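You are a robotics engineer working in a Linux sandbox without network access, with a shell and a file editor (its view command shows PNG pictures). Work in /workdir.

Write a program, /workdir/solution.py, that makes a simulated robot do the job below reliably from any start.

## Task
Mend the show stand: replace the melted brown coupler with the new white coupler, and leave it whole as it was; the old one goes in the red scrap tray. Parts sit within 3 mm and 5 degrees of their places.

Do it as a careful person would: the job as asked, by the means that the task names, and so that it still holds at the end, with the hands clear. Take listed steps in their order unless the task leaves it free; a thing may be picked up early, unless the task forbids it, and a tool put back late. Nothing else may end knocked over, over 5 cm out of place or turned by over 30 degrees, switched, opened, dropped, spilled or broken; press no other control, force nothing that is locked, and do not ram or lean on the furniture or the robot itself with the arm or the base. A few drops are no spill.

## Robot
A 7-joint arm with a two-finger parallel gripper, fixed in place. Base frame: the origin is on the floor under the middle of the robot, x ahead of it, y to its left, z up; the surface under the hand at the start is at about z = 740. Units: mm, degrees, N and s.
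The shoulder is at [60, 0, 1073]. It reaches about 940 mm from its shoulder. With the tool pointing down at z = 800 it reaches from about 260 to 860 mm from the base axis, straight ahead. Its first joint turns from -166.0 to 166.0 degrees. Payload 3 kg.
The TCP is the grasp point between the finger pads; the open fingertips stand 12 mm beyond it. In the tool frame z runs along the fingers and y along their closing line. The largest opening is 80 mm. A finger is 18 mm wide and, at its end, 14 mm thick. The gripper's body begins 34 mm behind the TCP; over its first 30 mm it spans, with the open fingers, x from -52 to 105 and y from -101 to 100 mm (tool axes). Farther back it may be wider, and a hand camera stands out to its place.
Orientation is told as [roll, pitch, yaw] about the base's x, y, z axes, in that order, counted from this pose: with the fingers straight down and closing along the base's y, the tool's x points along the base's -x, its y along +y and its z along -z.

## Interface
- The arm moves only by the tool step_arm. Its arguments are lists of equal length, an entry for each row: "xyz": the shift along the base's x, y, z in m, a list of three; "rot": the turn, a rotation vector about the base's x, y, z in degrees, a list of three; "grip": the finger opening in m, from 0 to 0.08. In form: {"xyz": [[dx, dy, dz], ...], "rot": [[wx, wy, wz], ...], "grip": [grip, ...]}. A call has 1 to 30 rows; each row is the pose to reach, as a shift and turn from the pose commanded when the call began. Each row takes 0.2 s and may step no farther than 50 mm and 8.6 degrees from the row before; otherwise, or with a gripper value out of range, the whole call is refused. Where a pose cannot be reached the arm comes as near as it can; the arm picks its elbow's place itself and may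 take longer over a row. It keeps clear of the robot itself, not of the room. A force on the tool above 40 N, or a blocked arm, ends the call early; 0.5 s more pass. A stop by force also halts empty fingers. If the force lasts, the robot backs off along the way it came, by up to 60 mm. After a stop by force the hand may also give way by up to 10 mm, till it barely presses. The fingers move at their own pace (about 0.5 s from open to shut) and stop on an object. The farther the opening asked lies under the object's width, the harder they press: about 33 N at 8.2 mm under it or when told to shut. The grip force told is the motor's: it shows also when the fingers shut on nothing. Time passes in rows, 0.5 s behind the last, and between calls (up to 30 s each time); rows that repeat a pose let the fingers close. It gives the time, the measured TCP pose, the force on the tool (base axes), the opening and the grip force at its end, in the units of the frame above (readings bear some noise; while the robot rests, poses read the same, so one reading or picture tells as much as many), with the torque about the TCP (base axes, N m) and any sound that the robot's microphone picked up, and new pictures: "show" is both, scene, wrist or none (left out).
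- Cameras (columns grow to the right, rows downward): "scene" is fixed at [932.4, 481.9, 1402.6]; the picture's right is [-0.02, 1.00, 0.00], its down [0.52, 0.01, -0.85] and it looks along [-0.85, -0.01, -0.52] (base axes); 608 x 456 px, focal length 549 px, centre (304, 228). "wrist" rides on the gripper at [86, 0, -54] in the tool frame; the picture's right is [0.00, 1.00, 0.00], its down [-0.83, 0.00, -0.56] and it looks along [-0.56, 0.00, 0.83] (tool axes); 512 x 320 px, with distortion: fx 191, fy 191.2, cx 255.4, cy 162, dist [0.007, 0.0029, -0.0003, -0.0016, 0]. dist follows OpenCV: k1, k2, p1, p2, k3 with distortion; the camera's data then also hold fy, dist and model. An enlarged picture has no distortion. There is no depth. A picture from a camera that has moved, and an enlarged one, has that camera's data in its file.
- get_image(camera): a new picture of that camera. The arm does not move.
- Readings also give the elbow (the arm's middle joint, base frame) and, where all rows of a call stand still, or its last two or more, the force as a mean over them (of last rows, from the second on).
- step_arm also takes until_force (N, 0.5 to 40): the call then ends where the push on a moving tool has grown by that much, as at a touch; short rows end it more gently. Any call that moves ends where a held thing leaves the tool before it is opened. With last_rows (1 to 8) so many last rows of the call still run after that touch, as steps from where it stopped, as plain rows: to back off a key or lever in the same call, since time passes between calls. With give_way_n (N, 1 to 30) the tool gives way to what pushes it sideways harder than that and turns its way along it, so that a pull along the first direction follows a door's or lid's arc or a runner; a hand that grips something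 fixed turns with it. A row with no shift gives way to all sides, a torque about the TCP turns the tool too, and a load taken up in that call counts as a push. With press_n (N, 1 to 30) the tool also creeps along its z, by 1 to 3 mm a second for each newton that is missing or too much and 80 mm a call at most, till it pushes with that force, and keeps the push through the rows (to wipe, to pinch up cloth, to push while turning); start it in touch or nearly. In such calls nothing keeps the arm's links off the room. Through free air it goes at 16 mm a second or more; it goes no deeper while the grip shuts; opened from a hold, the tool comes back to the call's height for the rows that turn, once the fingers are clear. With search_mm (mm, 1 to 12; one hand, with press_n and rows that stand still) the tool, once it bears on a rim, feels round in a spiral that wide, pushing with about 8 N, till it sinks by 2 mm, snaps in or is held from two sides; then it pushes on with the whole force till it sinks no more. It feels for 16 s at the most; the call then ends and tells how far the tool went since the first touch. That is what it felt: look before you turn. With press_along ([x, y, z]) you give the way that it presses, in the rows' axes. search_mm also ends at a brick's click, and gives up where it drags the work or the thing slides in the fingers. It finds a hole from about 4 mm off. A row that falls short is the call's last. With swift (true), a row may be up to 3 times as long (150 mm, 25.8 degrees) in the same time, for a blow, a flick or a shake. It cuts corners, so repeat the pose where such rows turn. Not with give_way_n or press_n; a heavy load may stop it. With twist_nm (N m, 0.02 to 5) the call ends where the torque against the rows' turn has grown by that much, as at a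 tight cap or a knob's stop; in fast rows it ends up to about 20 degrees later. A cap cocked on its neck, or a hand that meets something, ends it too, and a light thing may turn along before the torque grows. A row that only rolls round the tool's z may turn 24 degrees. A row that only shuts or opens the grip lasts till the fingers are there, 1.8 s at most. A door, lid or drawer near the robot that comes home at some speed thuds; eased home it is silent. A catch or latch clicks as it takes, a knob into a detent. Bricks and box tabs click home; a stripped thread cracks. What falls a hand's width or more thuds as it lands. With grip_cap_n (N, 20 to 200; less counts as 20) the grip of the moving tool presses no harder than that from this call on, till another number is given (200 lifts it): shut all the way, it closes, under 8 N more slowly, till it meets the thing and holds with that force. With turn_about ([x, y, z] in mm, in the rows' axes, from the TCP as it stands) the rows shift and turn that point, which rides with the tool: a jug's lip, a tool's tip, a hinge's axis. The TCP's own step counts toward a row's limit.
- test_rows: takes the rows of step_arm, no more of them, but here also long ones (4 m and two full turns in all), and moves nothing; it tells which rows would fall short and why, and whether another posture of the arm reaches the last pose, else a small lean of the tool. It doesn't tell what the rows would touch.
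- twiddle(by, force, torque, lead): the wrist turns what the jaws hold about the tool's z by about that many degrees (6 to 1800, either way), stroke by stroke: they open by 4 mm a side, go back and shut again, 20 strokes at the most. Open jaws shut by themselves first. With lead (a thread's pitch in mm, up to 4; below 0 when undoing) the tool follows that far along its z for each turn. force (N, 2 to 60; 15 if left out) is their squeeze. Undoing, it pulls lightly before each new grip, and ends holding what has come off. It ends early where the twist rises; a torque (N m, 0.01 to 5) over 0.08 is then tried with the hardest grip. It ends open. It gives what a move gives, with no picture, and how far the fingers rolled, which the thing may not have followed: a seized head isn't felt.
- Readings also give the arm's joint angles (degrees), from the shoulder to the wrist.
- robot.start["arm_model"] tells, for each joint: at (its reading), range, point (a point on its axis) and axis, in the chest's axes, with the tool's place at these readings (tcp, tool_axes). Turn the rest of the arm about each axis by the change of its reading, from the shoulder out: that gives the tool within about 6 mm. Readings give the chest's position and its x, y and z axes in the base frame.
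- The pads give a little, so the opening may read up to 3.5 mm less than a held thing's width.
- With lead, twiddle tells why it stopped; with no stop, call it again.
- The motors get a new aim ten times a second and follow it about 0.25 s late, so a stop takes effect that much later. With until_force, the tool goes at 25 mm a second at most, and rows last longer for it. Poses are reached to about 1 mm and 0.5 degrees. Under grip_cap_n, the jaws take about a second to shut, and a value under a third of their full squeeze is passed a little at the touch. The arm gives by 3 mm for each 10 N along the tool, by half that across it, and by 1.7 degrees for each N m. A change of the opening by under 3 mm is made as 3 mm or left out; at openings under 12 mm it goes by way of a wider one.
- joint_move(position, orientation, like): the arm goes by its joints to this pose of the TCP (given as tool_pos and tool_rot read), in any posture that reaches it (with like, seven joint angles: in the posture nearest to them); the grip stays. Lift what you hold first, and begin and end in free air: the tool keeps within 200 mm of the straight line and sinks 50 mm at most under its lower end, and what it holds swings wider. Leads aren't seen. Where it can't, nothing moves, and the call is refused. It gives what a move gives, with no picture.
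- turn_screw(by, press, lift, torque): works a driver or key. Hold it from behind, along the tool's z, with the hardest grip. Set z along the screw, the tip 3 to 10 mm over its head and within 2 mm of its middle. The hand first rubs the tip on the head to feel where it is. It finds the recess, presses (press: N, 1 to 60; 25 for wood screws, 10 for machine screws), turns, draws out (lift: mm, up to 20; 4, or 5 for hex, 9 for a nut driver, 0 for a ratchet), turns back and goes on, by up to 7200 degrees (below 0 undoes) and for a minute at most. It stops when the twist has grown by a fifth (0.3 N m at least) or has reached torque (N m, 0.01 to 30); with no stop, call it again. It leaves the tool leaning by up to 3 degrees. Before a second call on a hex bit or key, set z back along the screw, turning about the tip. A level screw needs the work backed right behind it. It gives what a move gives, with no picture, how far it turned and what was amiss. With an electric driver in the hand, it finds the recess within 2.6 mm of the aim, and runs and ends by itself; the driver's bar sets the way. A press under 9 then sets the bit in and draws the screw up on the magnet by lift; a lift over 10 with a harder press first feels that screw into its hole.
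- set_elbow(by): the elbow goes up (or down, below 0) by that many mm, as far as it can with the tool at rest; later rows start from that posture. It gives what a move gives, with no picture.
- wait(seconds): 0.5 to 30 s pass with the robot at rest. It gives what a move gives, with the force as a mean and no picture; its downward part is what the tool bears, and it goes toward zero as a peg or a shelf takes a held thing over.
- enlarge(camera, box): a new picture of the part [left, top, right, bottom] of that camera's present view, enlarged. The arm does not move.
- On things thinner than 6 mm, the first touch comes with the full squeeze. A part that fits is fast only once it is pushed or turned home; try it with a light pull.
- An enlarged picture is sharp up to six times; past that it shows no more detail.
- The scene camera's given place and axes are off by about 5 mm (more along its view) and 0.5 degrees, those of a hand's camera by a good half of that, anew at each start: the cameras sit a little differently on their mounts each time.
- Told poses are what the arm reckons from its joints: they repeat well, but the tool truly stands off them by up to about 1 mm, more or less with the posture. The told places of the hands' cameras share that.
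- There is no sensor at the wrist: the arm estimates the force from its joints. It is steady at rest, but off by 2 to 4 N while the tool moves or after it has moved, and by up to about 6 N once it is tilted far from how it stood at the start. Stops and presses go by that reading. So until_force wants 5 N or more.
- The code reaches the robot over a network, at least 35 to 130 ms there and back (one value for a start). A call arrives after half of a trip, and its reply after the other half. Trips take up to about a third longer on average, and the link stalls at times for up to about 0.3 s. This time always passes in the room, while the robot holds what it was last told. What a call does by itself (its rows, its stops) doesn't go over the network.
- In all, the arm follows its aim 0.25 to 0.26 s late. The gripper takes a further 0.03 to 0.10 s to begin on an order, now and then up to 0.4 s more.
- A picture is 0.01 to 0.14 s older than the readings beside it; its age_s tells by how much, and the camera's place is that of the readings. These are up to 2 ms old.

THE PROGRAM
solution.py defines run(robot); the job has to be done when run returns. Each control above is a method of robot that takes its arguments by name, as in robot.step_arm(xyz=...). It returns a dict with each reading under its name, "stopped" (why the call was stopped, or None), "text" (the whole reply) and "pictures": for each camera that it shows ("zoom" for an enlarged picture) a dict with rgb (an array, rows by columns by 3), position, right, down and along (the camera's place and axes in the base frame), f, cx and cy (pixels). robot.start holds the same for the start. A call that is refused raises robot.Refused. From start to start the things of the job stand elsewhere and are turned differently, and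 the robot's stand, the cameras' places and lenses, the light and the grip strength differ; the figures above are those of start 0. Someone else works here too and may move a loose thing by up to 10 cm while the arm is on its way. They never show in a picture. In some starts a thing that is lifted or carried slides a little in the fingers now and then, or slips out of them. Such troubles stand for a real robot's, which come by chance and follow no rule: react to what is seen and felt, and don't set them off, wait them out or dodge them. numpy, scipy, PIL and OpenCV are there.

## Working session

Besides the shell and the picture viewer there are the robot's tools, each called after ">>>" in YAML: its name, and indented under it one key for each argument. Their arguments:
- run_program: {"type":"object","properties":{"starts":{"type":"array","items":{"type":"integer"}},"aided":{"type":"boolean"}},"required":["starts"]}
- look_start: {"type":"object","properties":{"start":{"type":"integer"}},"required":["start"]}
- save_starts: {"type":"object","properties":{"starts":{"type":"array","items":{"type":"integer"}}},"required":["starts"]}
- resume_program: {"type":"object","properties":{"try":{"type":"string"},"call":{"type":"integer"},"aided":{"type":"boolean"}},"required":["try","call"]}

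Start 0 reads:
time_s: 0.0
tool_pos: [201.7, 472.3, 1091.9]
tool_rot: [0.0, 0.0, 0.0]
wrist_force: [0.0, 0.0, 0.0]
wrist_torque: [0.0, 0.0, 0.0]
opening: 80.0
gripper_force: 0.1
joint angles: [72.7, -10.2, 0.6, 127.1, 0.1, 63.2, 73.2]
elbow: [67.0, 24.2, 1398.9]
chest position: [-0.1, 0.1, 1073.0]
chest axes: [[1.0, 0.0, 0.0], [0.0, 1.0, 0.0], [0.0, 0.0, 1.0]]
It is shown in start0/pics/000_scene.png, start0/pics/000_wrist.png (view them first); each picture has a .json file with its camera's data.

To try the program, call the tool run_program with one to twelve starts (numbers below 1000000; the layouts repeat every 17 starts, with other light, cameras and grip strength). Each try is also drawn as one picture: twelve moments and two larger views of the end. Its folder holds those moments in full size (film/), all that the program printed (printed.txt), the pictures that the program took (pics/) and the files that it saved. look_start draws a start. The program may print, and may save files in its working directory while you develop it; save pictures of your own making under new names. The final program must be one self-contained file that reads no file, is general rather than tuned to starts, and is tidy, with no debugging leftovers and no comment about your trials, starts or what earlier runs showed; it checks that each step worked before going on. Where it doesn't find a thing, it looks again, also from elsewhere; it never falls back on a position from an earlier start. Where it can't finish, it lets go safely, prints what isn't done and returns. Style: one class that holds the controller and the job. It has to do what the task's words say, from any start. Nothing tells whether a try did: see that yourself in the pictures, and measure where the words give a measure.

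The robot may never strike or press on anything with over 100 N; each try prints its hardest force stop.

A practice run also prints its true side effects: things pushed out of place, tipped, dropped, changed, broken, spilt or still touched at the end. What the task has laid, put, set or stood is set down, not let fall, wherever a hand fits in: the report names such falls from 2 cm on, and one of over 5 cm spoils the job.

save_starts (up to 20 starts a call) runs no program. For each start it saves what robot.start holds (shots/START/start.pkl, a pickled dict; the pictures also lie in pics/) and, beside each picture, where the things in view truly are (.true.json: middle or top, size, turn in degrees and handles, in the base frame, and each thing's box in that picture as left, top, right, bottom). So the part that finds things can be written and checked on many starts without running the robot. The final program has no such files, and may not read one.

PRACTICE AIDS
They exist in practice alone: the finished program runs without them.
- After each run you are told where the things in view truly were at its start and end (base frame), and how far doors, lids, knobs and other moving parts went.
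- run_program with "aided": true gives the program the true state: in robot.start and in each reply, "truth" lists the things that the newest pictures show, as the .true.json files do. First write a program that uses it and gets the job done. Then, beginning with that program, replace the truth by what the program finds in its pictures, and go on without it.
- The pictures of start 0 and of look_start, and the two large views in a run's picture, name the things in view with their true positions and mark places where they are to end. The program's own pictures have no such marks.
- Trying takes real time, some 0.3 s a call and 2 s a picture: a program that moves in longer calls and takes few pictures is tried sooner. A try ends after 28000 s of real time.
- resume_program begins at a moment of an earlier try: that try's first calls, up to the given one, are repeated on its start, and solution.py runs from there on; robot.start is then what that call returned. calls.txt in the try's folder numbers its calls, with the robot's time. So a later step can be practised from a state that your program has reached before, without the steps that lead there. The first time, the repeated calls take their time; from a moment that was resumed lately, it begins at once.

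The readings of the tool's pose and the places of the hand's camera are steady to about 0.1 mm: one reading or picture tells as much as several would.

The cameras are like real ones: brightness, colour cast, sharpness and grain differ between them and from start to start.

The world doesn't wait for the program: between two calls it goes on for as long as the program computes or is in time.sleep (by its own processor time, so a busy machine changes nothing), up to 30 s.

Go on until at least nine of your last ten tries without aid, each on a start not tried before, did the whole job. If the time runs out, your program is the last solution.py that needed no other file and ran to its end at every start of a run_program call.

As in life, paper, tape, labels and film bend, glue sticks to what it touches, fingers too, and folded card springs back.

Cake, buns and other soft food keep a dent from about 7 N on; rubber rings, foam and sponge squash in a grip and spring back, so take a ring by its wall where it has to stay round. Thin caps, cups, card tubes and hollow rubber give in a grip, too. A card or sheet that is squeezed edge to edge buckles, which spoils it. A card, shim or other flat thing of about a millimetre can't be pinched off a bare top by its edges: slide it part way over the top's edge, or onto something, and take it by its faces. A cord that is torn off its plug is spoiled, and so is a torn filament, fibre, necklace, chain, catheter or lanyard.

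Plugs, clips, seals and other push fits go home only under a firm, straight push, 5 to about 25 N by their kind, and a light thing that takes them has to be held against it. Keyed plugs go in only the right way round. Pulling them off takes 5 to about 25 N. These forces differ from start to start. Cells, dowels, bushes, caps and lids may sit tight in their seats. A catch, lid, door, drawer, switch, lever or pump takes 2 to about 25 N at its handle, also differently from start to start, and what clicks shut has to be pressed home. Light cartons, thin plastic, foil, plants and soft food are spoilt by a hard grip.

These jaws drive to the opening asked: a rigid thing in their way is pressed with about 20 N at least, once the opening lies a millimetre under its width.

```bash
cd /workdir; ls -laR . | head -50; cat start0/pics/*.json
```

```text
.:
total 16
drwxr-xr-x  4 agent agent 4096 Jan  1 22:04 .
drwxr-xr-x 22 root  root  4096 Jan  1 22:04 ..
drwxr-xr-x  2 agent agent 4096 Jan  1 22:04 pics
drwxr-xr-x  3 agent agent 4096 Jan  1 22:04 start0

./pics:
total 8
drwxr-xr-x 2 agent agent 4096 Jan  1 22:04 .
drwxr-xr-x 4 agent agent 4096 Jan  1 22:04 ..

./start0:
total 12
drwxr-xr-x 3 agent agent 4096 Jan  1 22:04 .
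drwxr-xr-x 4 agent agent 4096 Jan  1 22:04 ..
drwxr-xr-x 2 agent agent 4096 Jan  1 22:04 pics

./start0/pics:
total 572
drwxr-xr-x 2 agent agent   4096 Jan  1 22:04 .
drwxr-xr-x 3 agent agent   4096 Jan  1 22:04 ..
-rw-r--r-- 1 agent agent    195 Jan  1  1970 000_scene.json
-rw-r--r-- 1 agent agent 330641 Jan  1  1970 000_scene.png
-rw-r--r-- 1 agent agent    272 Jan  1  1970 000_wrist.json
-rw-r--r-- 1 agent agent 235711 Jan  1  1970 000_wrist.png
{"position": [932.4, 481.9, 1402.6], "right": [-0.0173, 0.9998, 0.0], "down": [0.5248, 0.0091, -0.8512], "along": [-0.851, -0.0148, -0.5249], "f": 549.1, "cx": 304.0, "cy": 228.0, "age_s": 0.065}{"position": [115.6, 471.2, 1146.5], "right": [-0.0007, 1.0, -0.001], "down": [0.8266, 0.0011, 0.5629], "along": [0.5629, -0.0005, -0.8266], "f": 191.0, "cx": 255.4, "cy": 162.0, "fy": 191.2, "dist": [0.007, 0.0029, -0.0003, -0.0016, 0], "model": "radial", "age_s": 0.024}
```

View /workdir/start0/pics/000_scene.png

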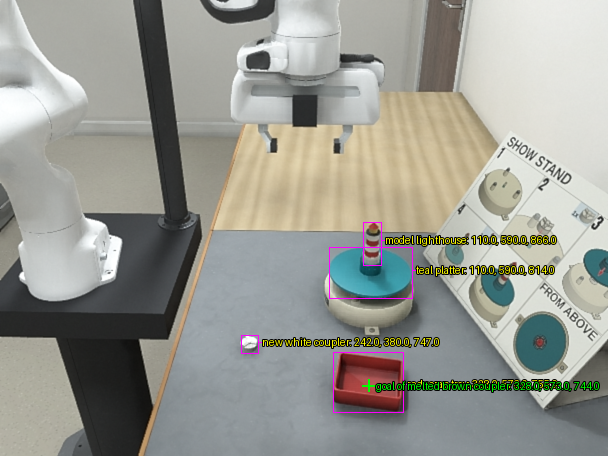

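View /workdir/start0/pics/000_wrist.png

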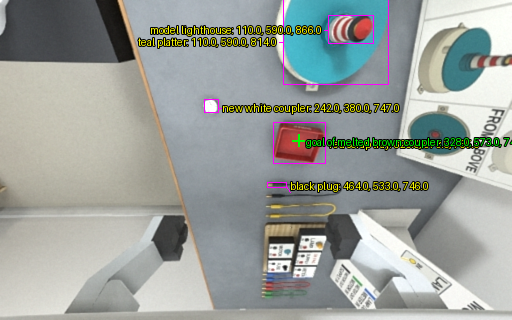

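>>> save_starts:
  starts: [0,1,2,3,4,5,6,7,8,9,10,11,12,13,14,15,16]

```text
shots/0: start.pkl, pics/000_scene.true.json, pics/000_wrist.true.json
shots/1: start.pkl, pics/000_scene.true.json, pics/000_wrist.true.json
shots/2: start.pkl, pics/000_scene.true.json, pics/000_wrist.true.json
shots/3: start.pkl, pics/000_scene.true.json, pics/000_wrist.true.json
shots/4: start.pkl, pics/000_scene.true.json, pics/000_wrist.true.json
shots/5: start.pkl, pics/000_scene.true.json, pics/000_wrist.true.json
shots/6: start.pkl, pics/000_scene.true.json, pics/000_wrist.true.json
shots/7: start.pkl, pics/000_scene.true.json, pics/000_wrist.true.json
shots/8: start.pkl, pics/000_scene.true.json, pics/000_wrist.true.json
shots/9: start.pkl, pics/000_scene.true.json, pics/000_wrist.true.json
shots/10: start.pkl, pics/000_scene.true.json, pics/000_wrist.true.json
shots/11: start.pkl, pics/000_scene.true.json, pics/000_wrist.true.json
shots/12: start.pkl, pics/000_scene.true.json, pics/000_wrist.true.json
shots/13: start.pkl, pics/000_scene.true.json, pics/000_wrist.true.json
shots/14: start.pkl, pics/000_scene.true.json, pics/000_wrist.true.json
shots/15: start.pkl, pics/000_scene.true.json, pics/000_wrist.true.json
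shots/16: start.pkl, pics/000_scene.true.json, pics/000_wrist.true.json
```

```bash
cd /workdir; ls -R shots | head -30; cat shots/0/pics/*.true.json; python3 -c "
import pickle
d=pickle.load(open('shots/0/start.pkl','rb'))
for k,v in d.items():
    if k!='pictures': print(k,v)
"; nproc; python3 -V; python3 -c "import cv2,scipy,numpy;print(cv2.__version__,scipy.__version__,numpy.__version__)"; pip list 2>/dev/null
```

```text
shots:
0
1
10
11
12
13
14
15
16
2
3
4
5
6
7
8
9

shots/0:
pics
start.pkl

shots/0/pics:
000_scene.json
000_scene.png
000_scene.true.json
000_wrist.json
000_wrist.png
000_wrist.true.json
{"time_s": 0.0, "things": [{"name": "new white coupler", "centre": [242.0, 380.0, 747.0], "size": [28.0, 28.0, 15.0], "yaw": 79.0, "tilt": 0, "foot_top_z": [740.0, 755.0], "box": [241, 335, 258, 353]}, {"name": "teal platter", "centre": [110.0, 590.0, 814.0], "size": [150.0, 149.0, 35.0], "yaw": 0.0, "tilt": 0, "foot_top_z": [796.0, 831.0], "box": [329, 247, 412, 298]}, {"name": "model lighthouse", "centre": [110.0, 590.0, 866.0], "size": [30.0, 30.0, 87.0], "yaw": 0.0, "tilt": 0, "foot_top_z": [822.0, 909.0], "box": [363, 222, 381, 265]}, {"name": "scrap tray", "top": [328.0, 573.0, 744.0], "size": [94.0, 74.0], "yaw": -99.0}, {"name": "red scrap tray", "centre": [328.0, 573.0, 755.0], "size": [100.0, 80.0, 30.0], "yaw": -99.0, "tilt": 0, "foot_top_z": [740.0, 770.0], "box": [333, 352, 403, 412]}, {"name": "black plug", "centre": [464.0, 533.0, 746.0], "size": [12.0, 12.0, 54.0], "yaw": 0.0, "tilt": 90, "foot_top_z": [738.0, 754.0]}]}{"time_s": 0.0, "things": [{"name": "new white coupler", "centre": [242.0, 380.0, 747.0], "size": [28.0, 28.0, 15.0], "yaw": 79.0, "tilt": 0, "foot_top_z": [740.0, 755.0], "box": [204, 99, 218, 112]}, {"name": "teal platter", "centre":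 [110.0, 590.0, 814.0], "size": [150.0, 149.0, 35.0], "yaw": 0.0, "tilt": 0, "foot_top_z": [796.0, 831.0], "box": [283, -2, 388, 84]}, {"name": "model lighthouse", "centre": [110.0, 590.0, 866.0], "size": [30.0, 30.0, 87.0], "yaw": 0.0, "tilt": 0, "foot_top_z": [822.0, 909.0], "box": [328, 15, 373, 43]}, {"name": "scrap tray", "top": [328.0, 573.0, 744.0], "size": [94.0, 74.0], "yaw": -99.0}, {"name": "red scrap tray", "centre": [328.0, 573.0, 755.0], "size": [100.0, 80.0, 30.0], "yaw": -99.0, "tilt": 0, "foot_top_z": [740.0, 770.0], "box": [273, 122, 325, 163]}, {"name": "black plug", "centre": [464.0, 533.0, 746.0], "size": [12.0, 12.0, 54.0], "yaw": 0.0, "tilt": 90, "foot_top_z": [738.0, 754.0], "box": [267, 182, 286, 187]}]}stopped None
text time_s: 0.0
tool_pos: [201.7, 472.3, 1091.9]
tool_rot: [0.0, 0.0, 0.0]
wrist_force: [0.0, 0.0, 0.0]
wrist_torque: [0.0, 0.0, 0.0]
opening: 80.0
gripper_force: 0.1
joint angles: [72.7, -10.2, 0.6, 127.1, 0.1, 63.2, 73.2]
elbow: [67.0, 24.2, 1398.9]
chest position: [-0.1, 0.1, 1073.0]
chest axes: [[1.0, 0.0, 0.0], [0.0, 1.0, 0.0], [0.0, 0.0, 1.0]]
time_s 0.0
tool_pos [201.7, 472.3, 1091.9]
tool_rot [0.0, 0.0, 0.0]
wrist_force [0.0, 0.0, 0.0]
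wrist_torque [0.0, 0.0, 0.0]
opening 80.0
gripper_force 0.1
joint angles [72.7, -10.2, 0.6, 127.1, 0.1, 63.2, 73.2]
elbow [67.0, 24.2, 1398.9]
chest position [-0.1, 0.1, 1073.0]
chest axes [[1.0, 0.0, 0.0], [0.0, 1.0, 0.0], [0.0, 0.0, 1.0]]
arm_model {'at': [72.66, -10.21, 0.62, 127.07, 0.11, 63.16, 73.25], 'range': [[-164.0, 164.0], [-99.0, 99.0], [-164.0, 164.0], [6.0, 174.0], [-164.0, 164.0], [-33.0, 179.0], [-209.0, 119.0]], 'point': [[60.0, 0.0, 0.0], [60.0, 0.0, 0.0], [43.3, -53.5, 311.0], [66.6, 24.3, 325.6], [176.2, 388.0, 225.7], [176.2, 388.0, 225.7], [201.6, 472.2, 118.7]], 'axis': [[0.0, 0.0, 1.0], [-0.9546, 0.298, 0.0], [-0.0528, -0.1692, 0.9842], [-0.9577, 0.2878, -0.0019], [0.2576, 0.8541, -0.4518], [-0.9574, 0.2887, -0.0002], [0.0001, -0.0003, -1.0]], 'slides': [False, False, False, False, False, False, False], 'tcp': [201.6, 472.2, 18.7], 'tool_axes': [[-1.0, 0.0004, -0.0001], [0.0004, 1.0, -0.0003], [0.0001, -0.0003, -1.0]]}
2
Python 3.13.15
4.12.0 1.16.1 2.3.5
```

```bash
cd /workdir; mkdir -p dev; python3 -c "
from PIL import Image
import json,pickle
W=Image.new('RGB',(608*3,456*3))
for k in range(2):
  W=Image.new('RGB',(608*3,456*3))
  for i in range(9):
    s=k*9+i
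    if s>16: break
    W.paste(Image.open(f'shots/{s}/pics/000_scene.png'),(608*(i%3),456*(i//3)))
  W.save(f'dev/scenes{k}.png')
W=Image.new('RGB',(512*4,320*5))
for s in range(17):
    W.paste(Image.open(f'shots/{s}/pics/000_wrist.png'),(512*(s%4),320*(s//4)))
W.save('dev/wrists.png')
for s in range(17):
    d=pickle.load(open(f'shots/{s}/start.pkl','rb'))
    print(s,d['tool_pos'],d['tool_rot'],d['chest position'],d['joint angles'],d['pictures']['scene']['position'],d['pictures']['scene']['along'], d['pictures']['scene']['f'], d['pictures']['wrist']['f'])
    for t in json.load(open(f'shots/{s}/pics/000_scene.true.json'))['things']:
        print('    ',t['name'],t.get('centre',t.get('top')),t['size'],t['yaw'])
"
```

```text
0 [201.7, 472.3, 1091.9] [0.0, 0.0, 0.0] [-0.1, 0.1, 1073.0] [72.7, -10.2, 0.6, 127.1, 0.1, 63.2, 73.2] [ 932.4  481.9 1402.6] [-0.851  -0.0148 -0.5249] 549.1 191.0
     new white coupler [242.0, 380.0, 747.0] [28.0, 28.0, 15.0] 79.0
     teal platter [110.0, 590.0, 814.0] [150.0, 149.0, 35.0] 0.0
     model lighthouse [110.0, 590.0, 866.0] [30.0, 30.0, 87.0] 0.0
     scrap tray [328.0, 573.0, 744.0] [94.0, 74.0] -99.0
     red scrap tray [328.0, 573.0, 755.0] [100.0, 80.0, 30.0] -99.0
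     black plug [464.0, 533.0, 746.0] [12.0, 12.0, 54.0] 0.0
1 [318.8, 365.9, 1118.2] [-0.1, 0.1, -0.2] [-0.1, 0.1, 1073.1] [53.7, -19.1, 0.9, 132.0, 0.4, 67.3, 54.6] [ 966.6  344.  1784.7] [-0.6661  0.2271 -0.7104] 626.4 191.0
     new white coupler [307.0, 577.0, 747.0] [28.0, 28.0, 15.0] 119.0
     teal platter [160.0, 640.0, 814.0] [150.0, 149.0, 35.0] 0.0
     model lighthouse [160.0, 640.0, 866.0] [30.0, 30.0, 87.0] 0.0
     scrap tray [306.0, 676.0, 744.0] [94.0, 74.0] -88.0
2 [-132.8, 466.6, 1122.8] [0.0, 0.0, 0.0] [-0.1, 0.1, 1073.0] [78.2, -11.1, 32.1, 121.4, 6.3, 68.2, 107.5] [ 749.7  325.  1421.5] [-0.73    0.3657 -0.5773] 570.8 191.0
     new white coupler [269.0, 576.0, 747.0] [28.0, 28.0, 15.0] -133.0
     teal platter [160.0, 690.0, 814.0] [150.0, 149.0, 35.0] 0.0
     model lighthouse [160.0, 690.0, 866.0] [30.0, 30.0, 87.0] 0.0
     scrap tray [345.0, 712.0, 744.0] [94.0, 74.0] 0.0
3 [261.3, 273.6, 1154.2] [0.0, -0.2, 0.0] [0.1, -0.0, 1073.0] [10.6, -49.2, 31.9, 142.1, 23.7, 82.9, 29.8] [ 889.6  408.  1404.4] [-0.8386  0.1551 -0.5222] 577.9 191.0
     new white coupler [303.0, 678.0, 747.0] [28.0, 28.0, 15.0] -82.0
     teal platter [110.0, 640.0, 814.0] [150.0, 149.0, 35.0] 0.0
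     model lighthouse [110.0, 640.0, 866.0] [30.0, 30.0, 87.0] 0.0
     scrap tray [272.0, 477.0, 744.0] [94.0, 74.0] 157.0
4 [-157.4, 367.2, 1129.9] [0.0, 0.0, 0.0] [0.2, 0.1, 1073.1] [63.6, -36.7, 47.3, 132.7, 27.0, 75.8, 97.5] [1005.9  -54.1 1649.1] [-0.6545  0.4779 -0.5859] 626.4 191.0
     new white coupler [137.0, 487.0, 747.0] [28.0, 28.0, 15.0] -90.0
     teal platter [160.0, 590.0, 814.0] [150.0, 149.0, 35.0] 0.0
     model lighthouse [160.0, 590.0, 866.0] [30.0, 30.0, 87.0] 0.0
     scrap tray [410.0, 547.0, 744.0] [94.0, 74.0] 70.0
5 [171.2, 426.7, 1134.7] [-0.1, 0.0, 0.1] [0.0, 0.0, 1073.1] [74.8, -20.9, 0.5, 131.2, 0.2, 69.8, 75.2] [-813.1  227.7 1600.8] [ 0.7727  0.3066 -0.5558] 626.4 191.0
     new white coupler [155.0, 561.0, 747.0] [28.0, 28.0, 15.0] -128.0
     teal platter [10.0, 690.0, 814.0] [150.0, 149.0, 35.0] 0.0
     model lighthouse [10.0, 690.0, 866.0] [30.0, 30.0, 87.0] 0.0
     scrap tray [230.0, 667.0, 744.0] [94.0, 74.0] 151.0
6 [312.0, 299.9, 1182.8] [0.0, 0.0, 0.0] [0.0, 0.0, 1072.9] [45.8, -30.5, 3.3, 132.2, 1.7, 78.3, 48.3] [ 691.6 -168.  1649.2] [-0.1514  0.5764 -0.803 ] 578.1 191.0
     new white coupler [731.0, 358.0, 747.0] [28.0, 28.0, 15.0] 142.0
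     teal platter [601.0, 445.0, 814.0] [150.0, 149.0, 35.0] -45.0
     model lighthouse [601.0, 445.0, 866.0] [30.0, 30.0, 87.0] -45.0
     scrap tray [709.0, 197.0, 744.0] [94.0, 74.0] 72.0
7 [-94.4, 475.9, 1186.3] [0.0, 0.0, 0.1] [0.0, -0.0, 1072.9] [72.4, -13.5, 32.1, 114.1, 7.2, 77.4, 102.0] [ 632.4 -152.5 1650.7] [-0.4716  0.6526 -0.5931] 626.4 191.0
     new white coupler [320.0, 605.0, 747.0] [28.0, 28.0, 15.0] 180.0
     teal platter [60.0, 690.0, 814.0] [150.0, 149.0, 35.0] 0.0
     model lighthouse [60.0, 690.0, 866.0] [30.0, 30.0, 87.0] 0.0
     scrap tray [245.0, 712.0, 744.0] [94.0, 74.0] 0.0
8 [243.6, 504.1, 1174.5] [0.1, 0.0, -0.1] [0.1, -0.1, 1072.8] [69.6, -4.8, 0.4, 108.9, 0.0, 75.9, 70.0] [ 858.8  443.9 1536.1] [-0.671   0.0876 -0.7363] 598.0 191.0
     new white coupler [329.0, 507.0, 747.0] [28.0, 28.0, 15.0] 124.0
     teal platter [210.0, 590.0, 814.0] [150.0, 149.0, 35.0] 0.0
     model lighthouse [210.0, 590.0, 866.0] [30.0, 30.0, 87.0] 0.0
     scrap tray [451.0, 507.0, 744.0] [94.0, 74.0] -94.0
9 [268.3, 378.5, 1150.8] [0.0, 0.0, 0.0] [-0.1, 0.2, 1073.0] [74.7, -23.4, -11.7, 130.5, -4.9, 72.5, 65.3] [ 967.6  271.3 1362.3] [-0.8096  0.2947 -0.5077] 514.2 191.0
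     new white coupler [351.0, 667.0, 747.0] [28.0, 28.0, 15.0] -123.0
     teal platter [210.0, 590.0, 814.0] [150.0, 149.0, 35.0] 0.0
     model lighthouse [210.0, 590.0, 866.0] [30.0, 30.0, 87.0] 0.0
     scrap tray [462.0, 496.0, 744.0] [94.0, 74.0] -46.0
10 [419.0, 243.9, 1085.1] [-0.1, 0.0, 0.0] [-0.1, 0.0, 1073.0] [32.6, -20.3, 1.5, 138.0, 0.5, 62.3, 33.8] [-339.3  212.2 1543.5] [ 0.6558  0.3301 -0.6789] 619.8 191.0
     new white coupler [325.0, 595.0, 747.0] [28.0, 28.0, 15.0] -147.0
     teal platter [160.0, 590.0, 814.0] [150.0, 149.0, 35.0] 0.0
     model lighthouse [160.0, 590.0, 866.0] [30.0, 30.0, 87.0] 0.0
     scrap tray [311.0, 446.0, 744.0] [94.0, 74.0] -91.0
     red scrap tray [311.0, 446.0, 755.0] [100.0, 80.0, 30.0] -91.0
11 [176.8, 432.0, 1147.7] [0.0, 0.0, 0.0] [0.0, 0.0, 1073.0] [73.0, -20.0, 1.6, 128.5, 0.6, 71.6, 74.4] [ 789.7  149.3 1526.1] [-0.6714  0.4034 -0.6217] 625.0 191.0
     new white coupler [311.0, 438.0, 747.0] [28.0, 28.0, 15.0] -75.0
     teal platter [160.0, 640.0, 814.0] [150.0, 149.0, 35.0] 0.0
     model lighthouse [160.0, 640.0, 866.0] [30.0, 30.0, 87.0] 0.0
     scrap tray [372.0, 648.0, 744.0] [94.0, 74.0] -82.0
12 [19.6, 438.7, 1148.8] [0.0, 0.0, 0.0] [0.1, -0.0, 1073.0] [56.5, -26.1, 33.2, 129.1, 14.5, 73.6, 82.8] [-414.8  253.  1474.9] [ 0.7106  0.3465 -0.6123] 626.4 191.0
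     new white coupler [185.0, 479.0, 747.0] [28.0, 28.0, 15.0] 40.0
     teal platter [110.0, 640.0, 814.0] [150.0, 149.0, 35.0] 0.0
     model lighthouse [110.0, 640.0, 866.0] [30.0, 30.0, 87.0] 0.0
     scrap tray [339.0, 617.0, 744.0] [94.0, 74.0] -59.0
13 [-140.6, 464.3, 1120.8] [-0.1, 0.0, 0.0] [-0.1, -0.0, 1073.1] [84.7, -10.2, 27.1, 121.4, 5.1, 67.8, 109.5] [ 861.1  -60.4 1672.9] [-0.5826  0.5341 -0.6127] 626.4 191.0
     new white coupler [289.0, 728.0, 747.0] [28.0, 28.0, 15.0] -15.0
     teal platter [160.0, 690.0, 814.0] [150.0, 149.0, 35.0] 0.0
     model lighthouse [160.0, 690.0, 866.0] [30.0, 30.0, 87.0] 0.0
     scrap tray [411.0, 631.0, 744.0] [94.0, 74.0] 132.0
14 [384.4, 332.3, 1129.9] [0.0, 0.0, -0.1] [-0.0, 0.1, 1072.9] [44.2, -16.6, 1.4, 127.9, 0.4, 68.8, 45.4] [-432.2  203.  1482.6] [ 0.6727  0.435  -0.5985] 596.2 191.0
     new white coupler [148.0, 521.0, 747.0] [28.0, 28.0, 15.0] -10.0
     teal platter [60.0, 690.0, 814.0] [150.0, 149.0, 35.0] 0.0
     model lighthouse [60.0, 690.0, 866.0] [30.0, 30.0, 87.0] 0.0
     scrap tray [312.0, 587.0, 744.0] [94.0, 74.0] -104.0
15 [342.3, 343.7, 1129.5] [0.0, 0.0, 0.0] [-0.0, -0.0, 1073.0] [49.7, -20.1, 0.8, 131.3, 0.3, 68.8, 50.4] [-398.   185.2 1543.1] [ 0.6097  0.3586 -0.7069] 626.4 191.0
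     new white coupler [183.0, 419.0, 747.0] [28.0, 28.0, 15.0] -50.0
     teal platter [10.0, 590.0, 814.0] [150.0, 149.0, 35.0] 0.0
     model lighthouse [10.0, 590.0, 866.0] [30.0, 30.0, 87.0] 0.0
     scrap tray [195.0, 612.0, 744.0] [94.0, 74.0] 0.0
     black plug [364.0, 533.0, 746.0] [12.0, 12.0, 54.0] 0.0
     black plug [406.0, 533.0, 746.0] [12.0, 12.0, 54.0] 0.0
     yellow plug [449.0, 533.0, 746.0] [12.0, 12.0, 54.0] 0.0
16 [-117.7, 486.7, 1148.9] [0.0, 0.0, 0.0] [-0.1, -0.0, 1072.9] [61.6, -11.2, 45.1, 115.7, 8.3, 72.4, 103.6] [ 533.9  183.2 1540.9] [-0.5376  0.4522 -0.7117] 626.4 191.0
     new white coupler [228.0, 526.0, 747.0] [28.0, 28.0, 15.0] -94.0
     teal platter [110.0, 590.0, 814.0] [150.0, 149.0, 35.0] 0.0
     model lighthouse [110.0, 590.0, 866.0] [30.0, 30.0, 87.0] 0.0
     scrap tray [295.0, 612.0, 744.0] [94.0, 74.0] 0.0
```

View /workdir/dev/scenes0.png

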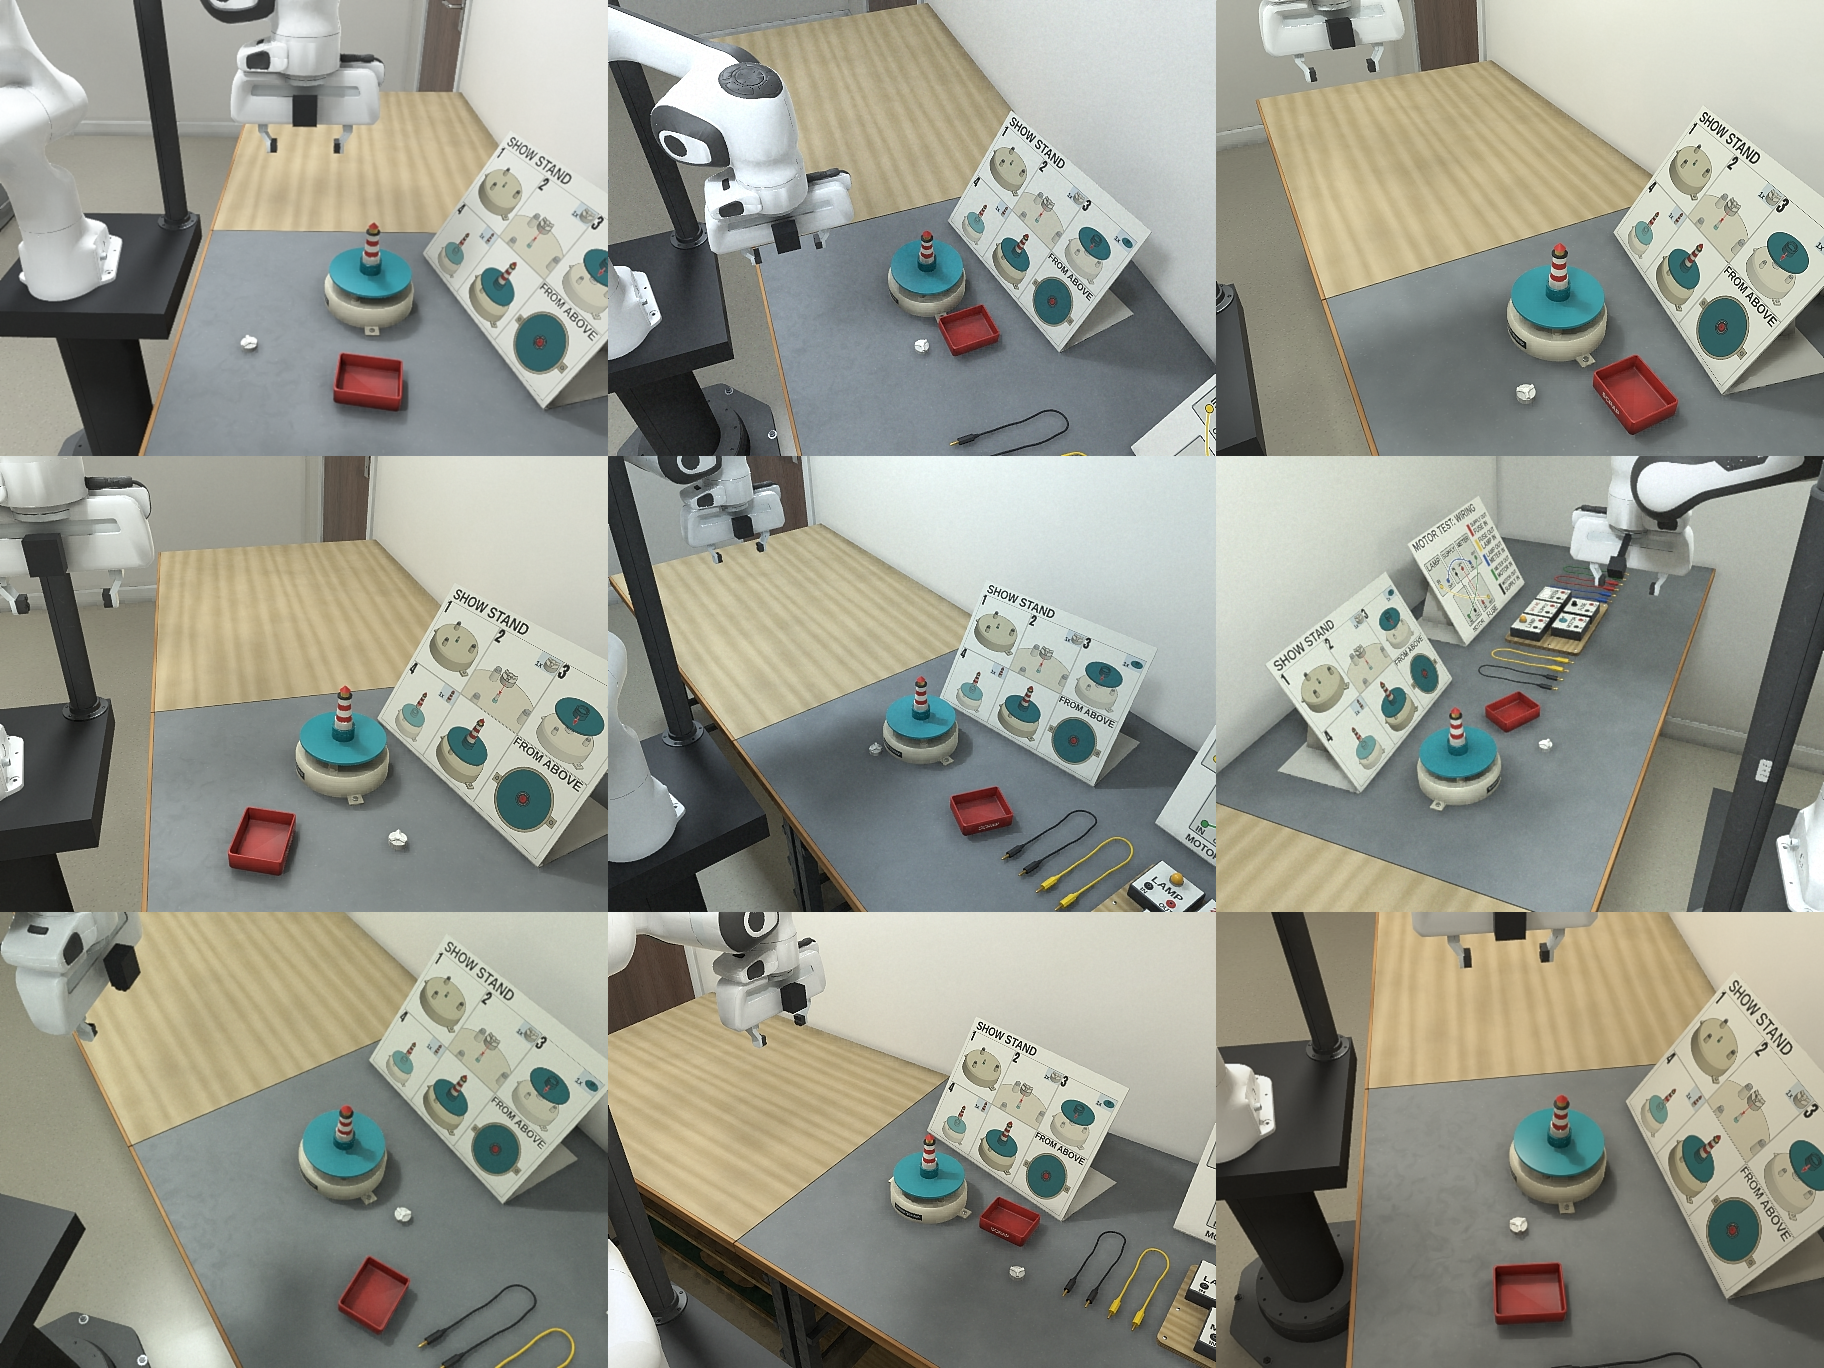

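View /workdir/dev/scenes1.png

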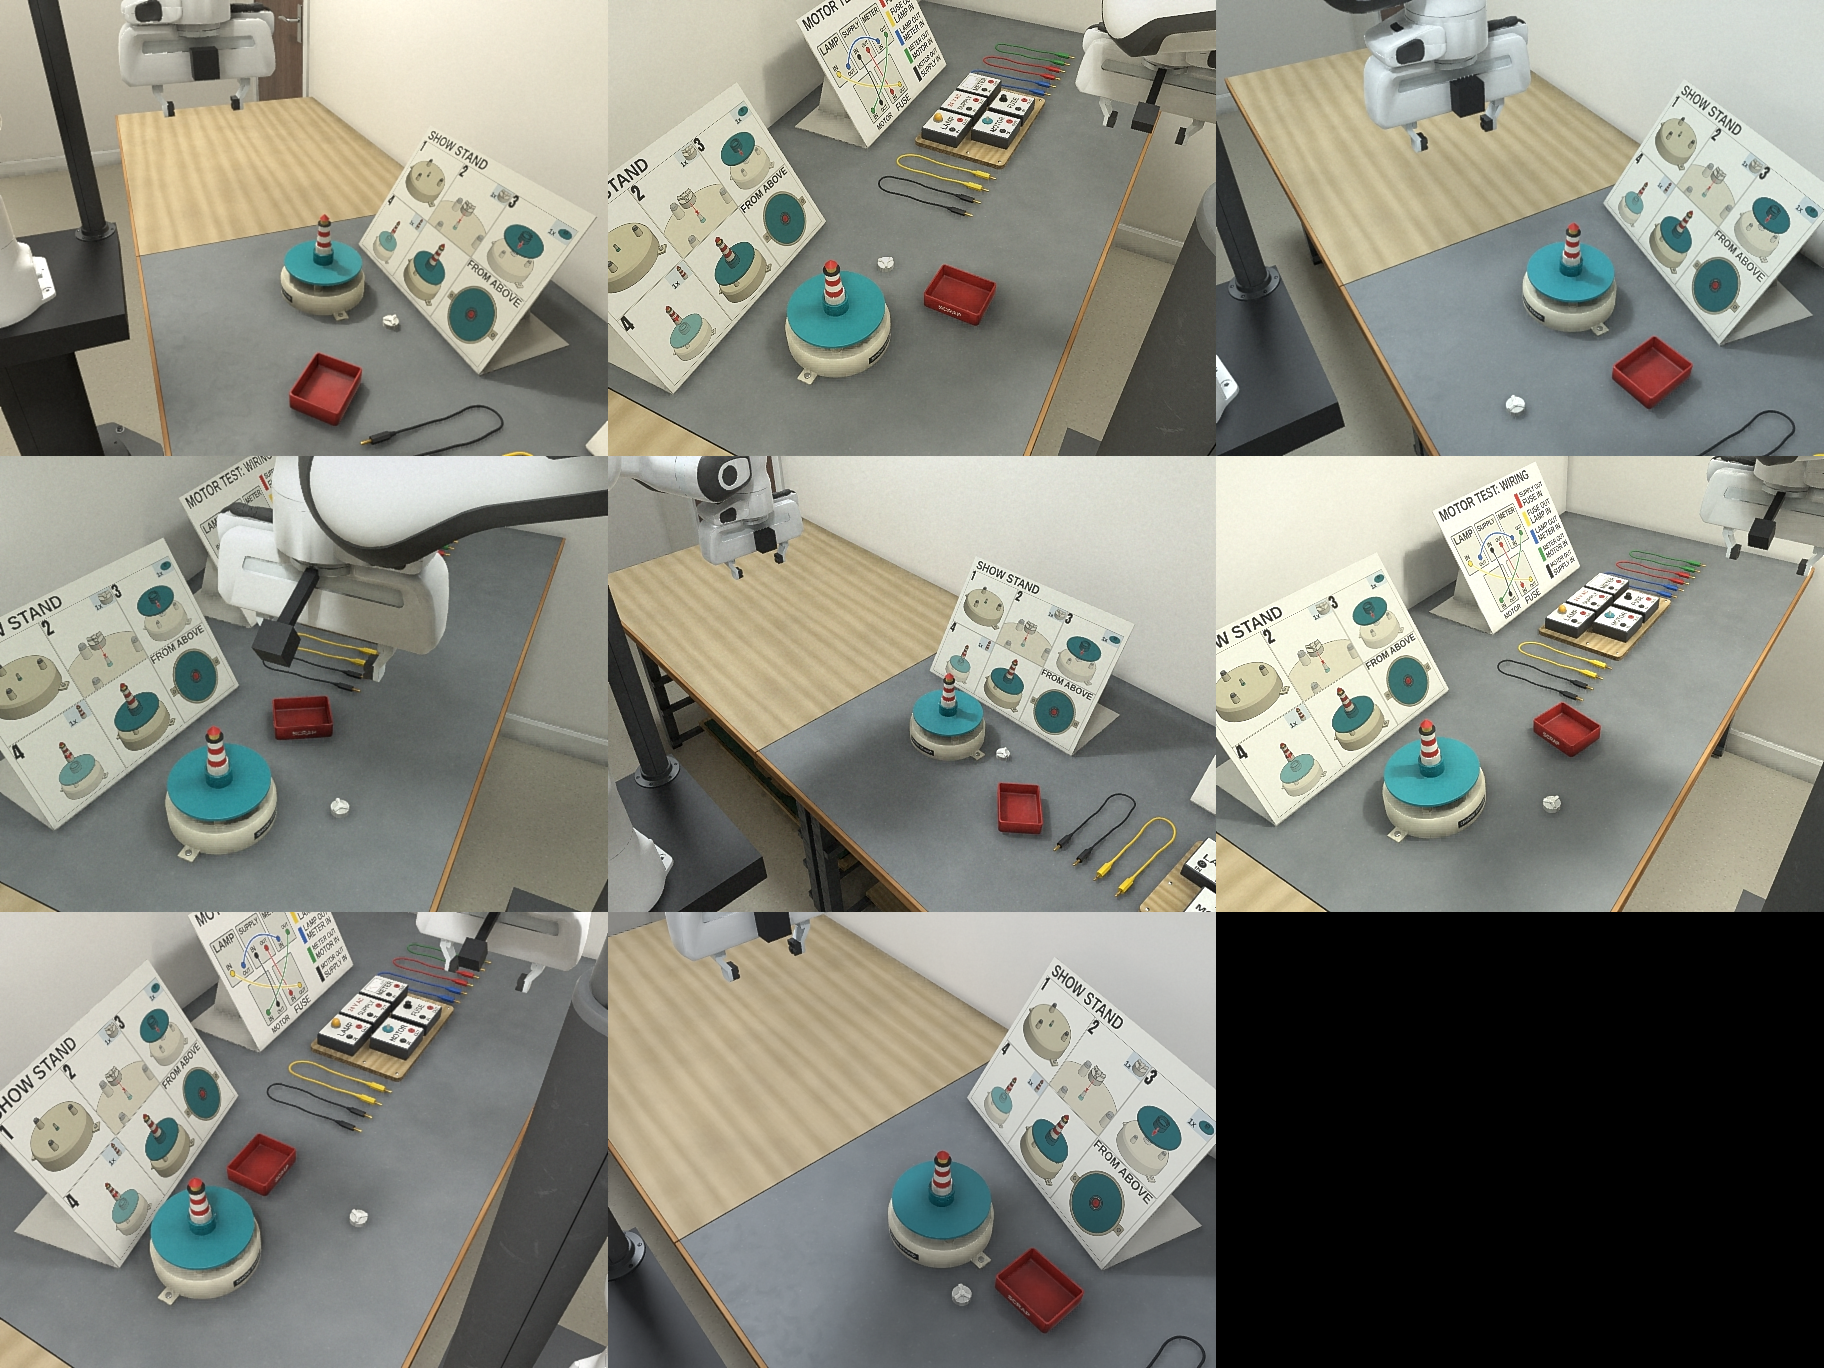

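View /workdir/dev/wrists.png

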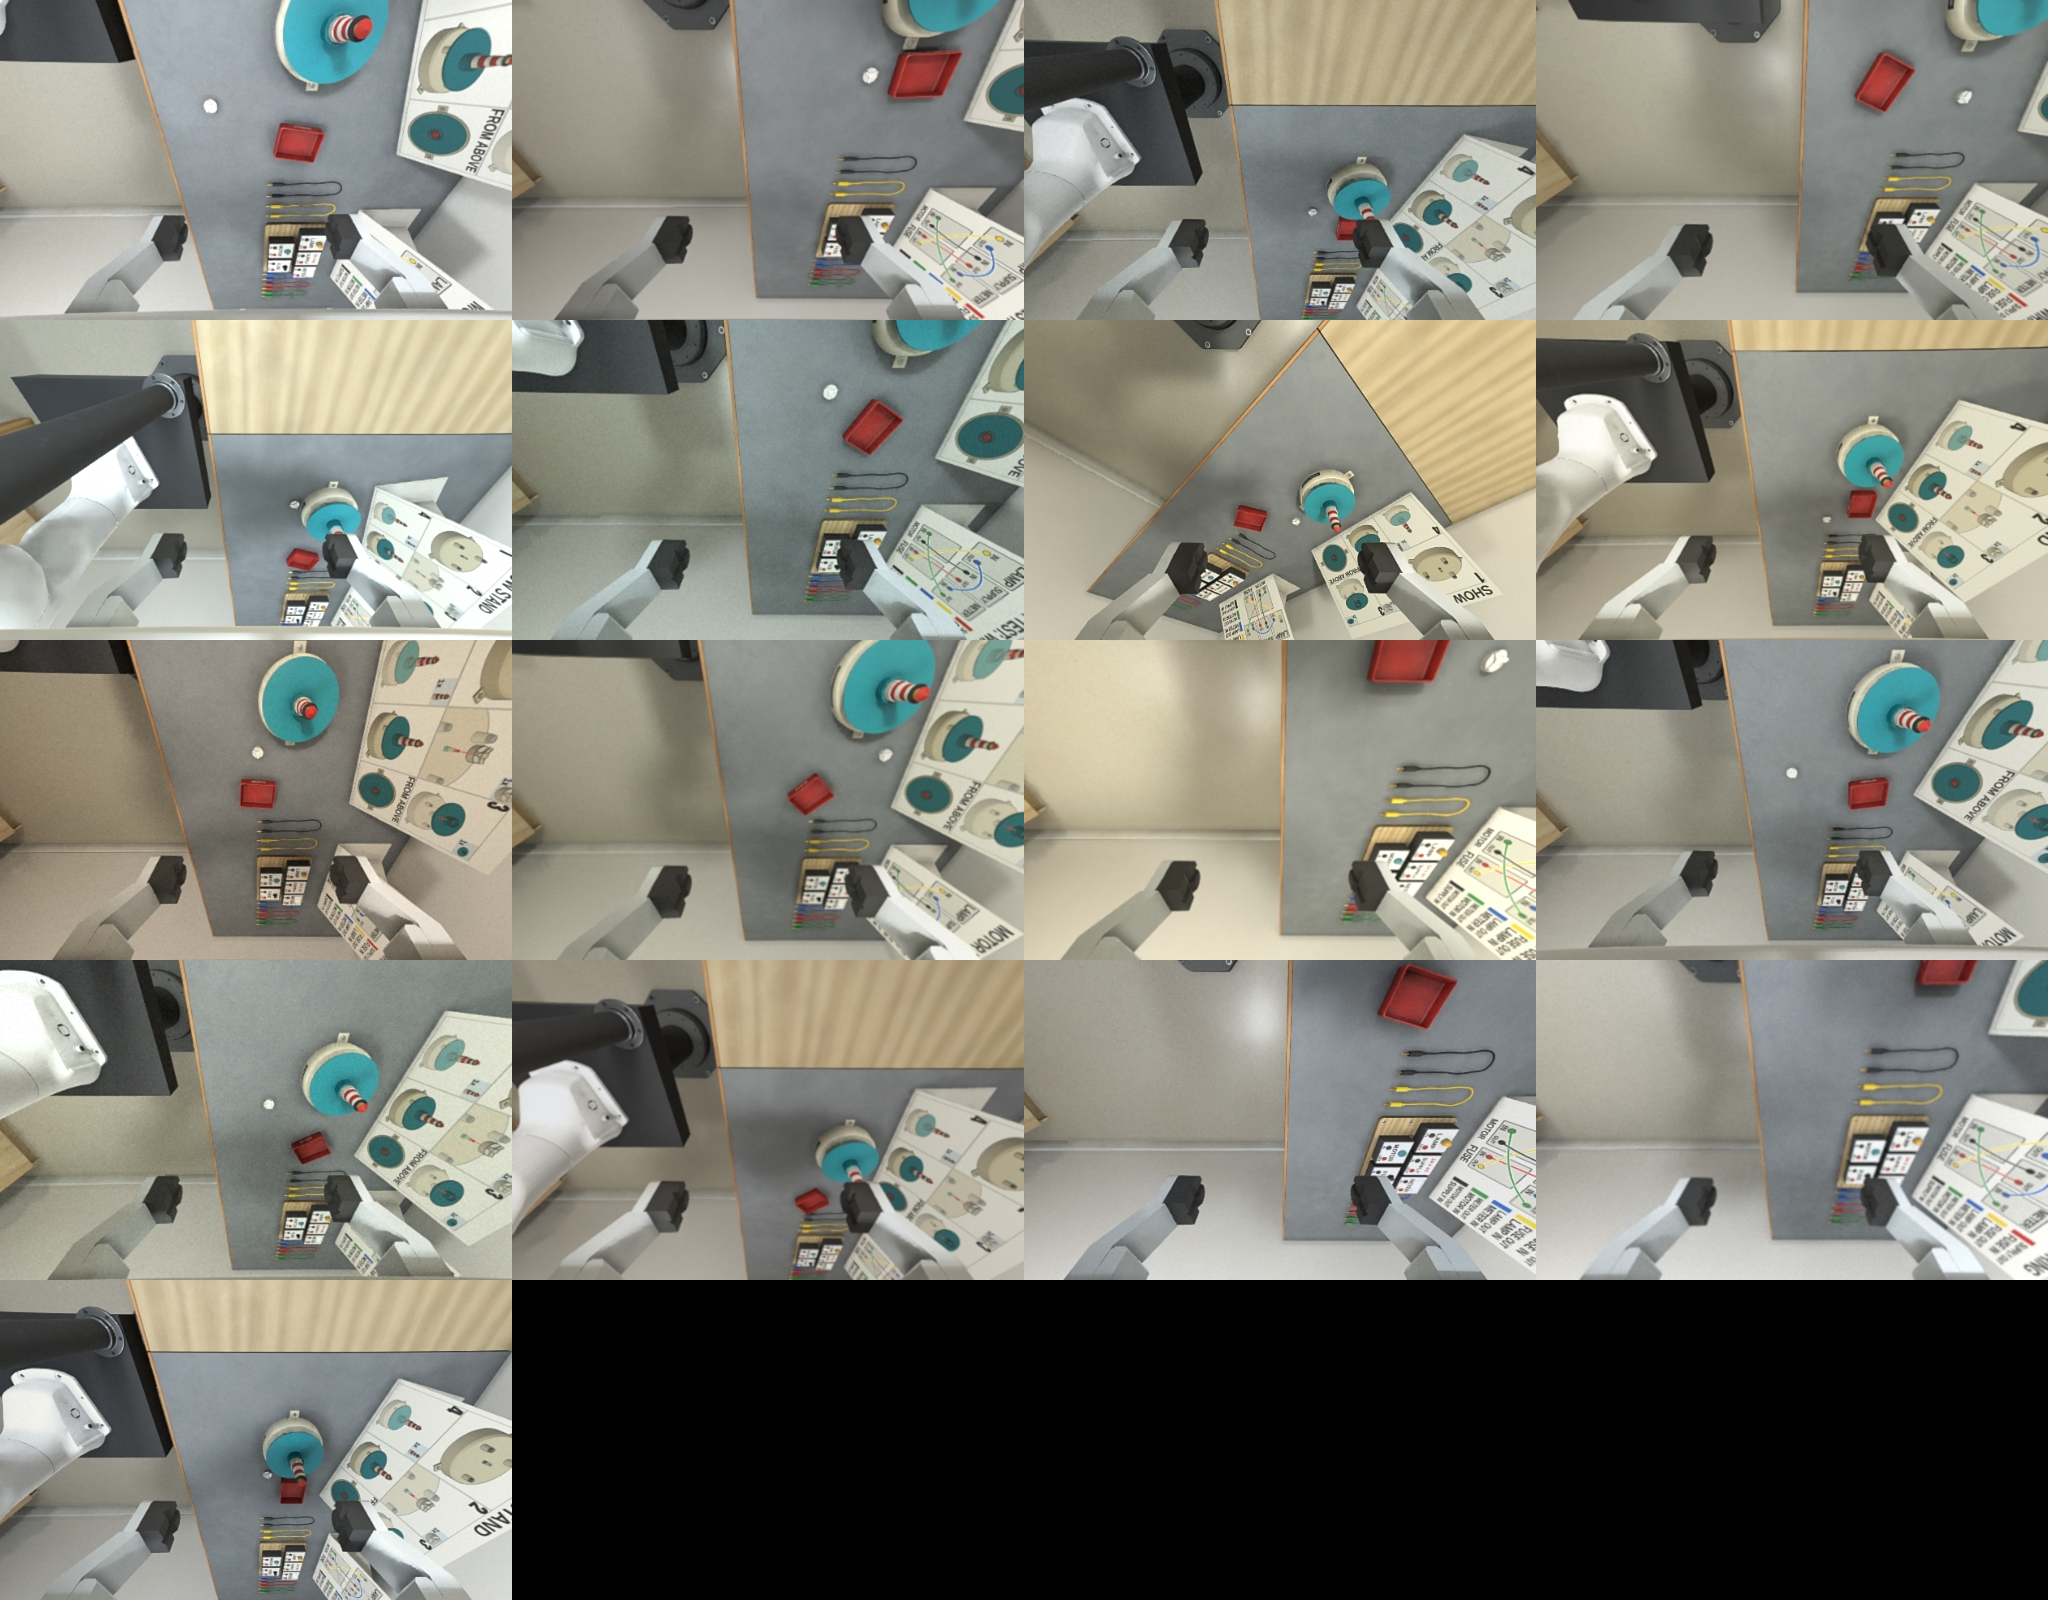

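```bash
cd /workdir; cat > solution.py <<'E'
from PIL import Image
def run(robot):
    boxes={'p1':[380,120,480,220],'p2':[460,150,570,260],'p3':[520,190,608,310],'p4':[380,210,480,330],'c':[380,350,420,400],'s':[290,220,400,360]}
    for k,b in boxes.items():
        r=robot.enlarge(camera='scene',box=b)
        z=r['pictures']['zoom']
        print(k,z['rgb'].shape,{a:v for a,v in z.items() if a!='rgb'})
    print(r['text'])
E
```

```text
(no output)
```

>>> run_program:
  starts: [3]

```text
start 3: the program ran to its end; ended at 1 s after 6 calls; force stops 0; side effects: none; picture: runs/002_start3/film.png
truly, at the start (base frame, mm): new white coupler middle [303.0, 678.0, 747.0], turned -82.0 degrees; teal platter middle [110.0, 640.0, 814.0], turned 0.0 degrees; model lighthouse middle [110.0, 640.0, 866.0], turned 0.0 degrees; scrap tray top [272.0, 477.0, 744.0], turned 157.0 degrees
truly, at the end (base frame, mm): new white coupler middle [303.0, 678.0, 747.0], turned -82.0 degrees; teal platter middle [110.0, 640.0, 814.0], turned 0.0 degrees; model lighthouse middle [110.0, 640.0, 866.0], turned 0.0 degrees; scrap tray top [272.0, 477.0, 744.0], turned 157.0 degrees
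p1 (456, 608, 3) {'position': array([ 889.6,  408. , 1404.4]), 'right': array([0.1819, 0.9833, 0.    ]), 'down': array([ 0.5135, -0.095 , -0.8528]), 'along': array([-0.8386,  0.1551, -0.5222]), 'f': 2635.3, 'cx': -270.6, 'cy': 492.5, 'age_s': 0.048}
p2 (456, 608, 3) {'position': array([ 889.6,  408. , 1404.4]), 'right': array([0.1819, 0.9833, 0.    ]), 'down': array([ 0.5135, -0.095 , -0.8528]), 'along': array([-0.8386,  0.1551, -0.5222]), 'f': 2395.8, 'cx': -570.7, 'cy': 323.3, 'age_s': 0.028}
p3 (456, 608, 3) {'position': array([ 889.6,  408. , 1404.4]), 'right': array([0.1819, 0.9833, 0.    ]), 'down': array([ 0.5135, -0.095 , -0.8528]), 'along': array([-0.8386,  0.1551, -0.5222]), 'f': 2196.1, 'cx': -547.2, 'cy': 144.4, 'age_s': 0.051}
p4 (456, 608, 3) {'position': array([ 889.6,  408. , 1404.4]), 'right': array([0.1819, 0.9833, 0.    ]), 'down': array([ 0.5135, -0.095 , -0.8528]), 'along': array([-0.8386,  0.1551, -0.5222]), 'f': 2196.1, 'cx': -174.8, 'cy': 68.4, 'age_s': 0.055}
c (456, 608, 3) {'position': array([ 889.6,  408. , 1404.4]), 'right': array([0.1819, 0.9833, 0.    ]), 'down': array([ 0.5135, -0.095 , -0.8528]), 'along': array([-0.8386,  0.1551, -0.5222]), 'f': 5270.7, 'cx': -571.5, 'cy': -1112.6, 'age_s': 0.045}
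s (456, 608, 3) {'position': array([ 889.6,  408. , 1404.4]), 'right': array([0.1819, 0.9833, 0.    ]), 'down': array([ 0.5135, -0.095 , -0.8528]), 'along': array([-0.8386,  0.1551, -0.5222]), 'f': 1882.4, 'cx': 170.5, 'cy': 26.1, 'age_s': 0.035}
3.26 times; it has an f, cx and cy of its own
```

```bash
cd /workdir; ls -R runs/002_start3; cat > dev/mont.py <<'E'
import sys
from PIL import Image
out=sys.argv[1]; n=int(sys.argv[2]); sc=float(sys.argv[3]); fs=sys.argv[4:]
ims=[Image.open(f).convert('RGB') for f in fs]
ims=[i.resize((int(i.width*sc),int(i.height*sc)),Image.LANCZOS) for i in ims]
w=max(i.width for i in ims);h=max(i.height for i in ims)
W=Image.new('RGB',(w*n,h*((len(ims)+n-1)//n)))
for k,i in enumerate(ims): W.paste(i,(w*(k%n),h*(k//n)))
W.save(out)
E
python3 dev/mont.py dev/m.png 3 0.85 runs/002_start3/pics/*zoom*.png
```

```text
runs/002_start3:
calls.txt
film
film.png
pics
printed.txt
solution.py

runs/002_start3/film:
00_0s.png
01_0s.png
02_0s.png
03_0s.png
04_0s.png
05_0s.png
06_1s.png
07_1s.png
08_1s.png
09_1s.png
10_1s.png
11_1s.png

runs/002_start3/pics:
000_scene.json
000_scene.png
000_wrist.json
000_wrist.png
001_zoom.json
001_zoom.png
002_zoom.json
002_zoom.png
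003_zoom.json
003_zoom.png
004_zoom.json
004_zoom.png
005_zoom.json
005_zoom.png
006_zoom.json
006_zoom.png
```

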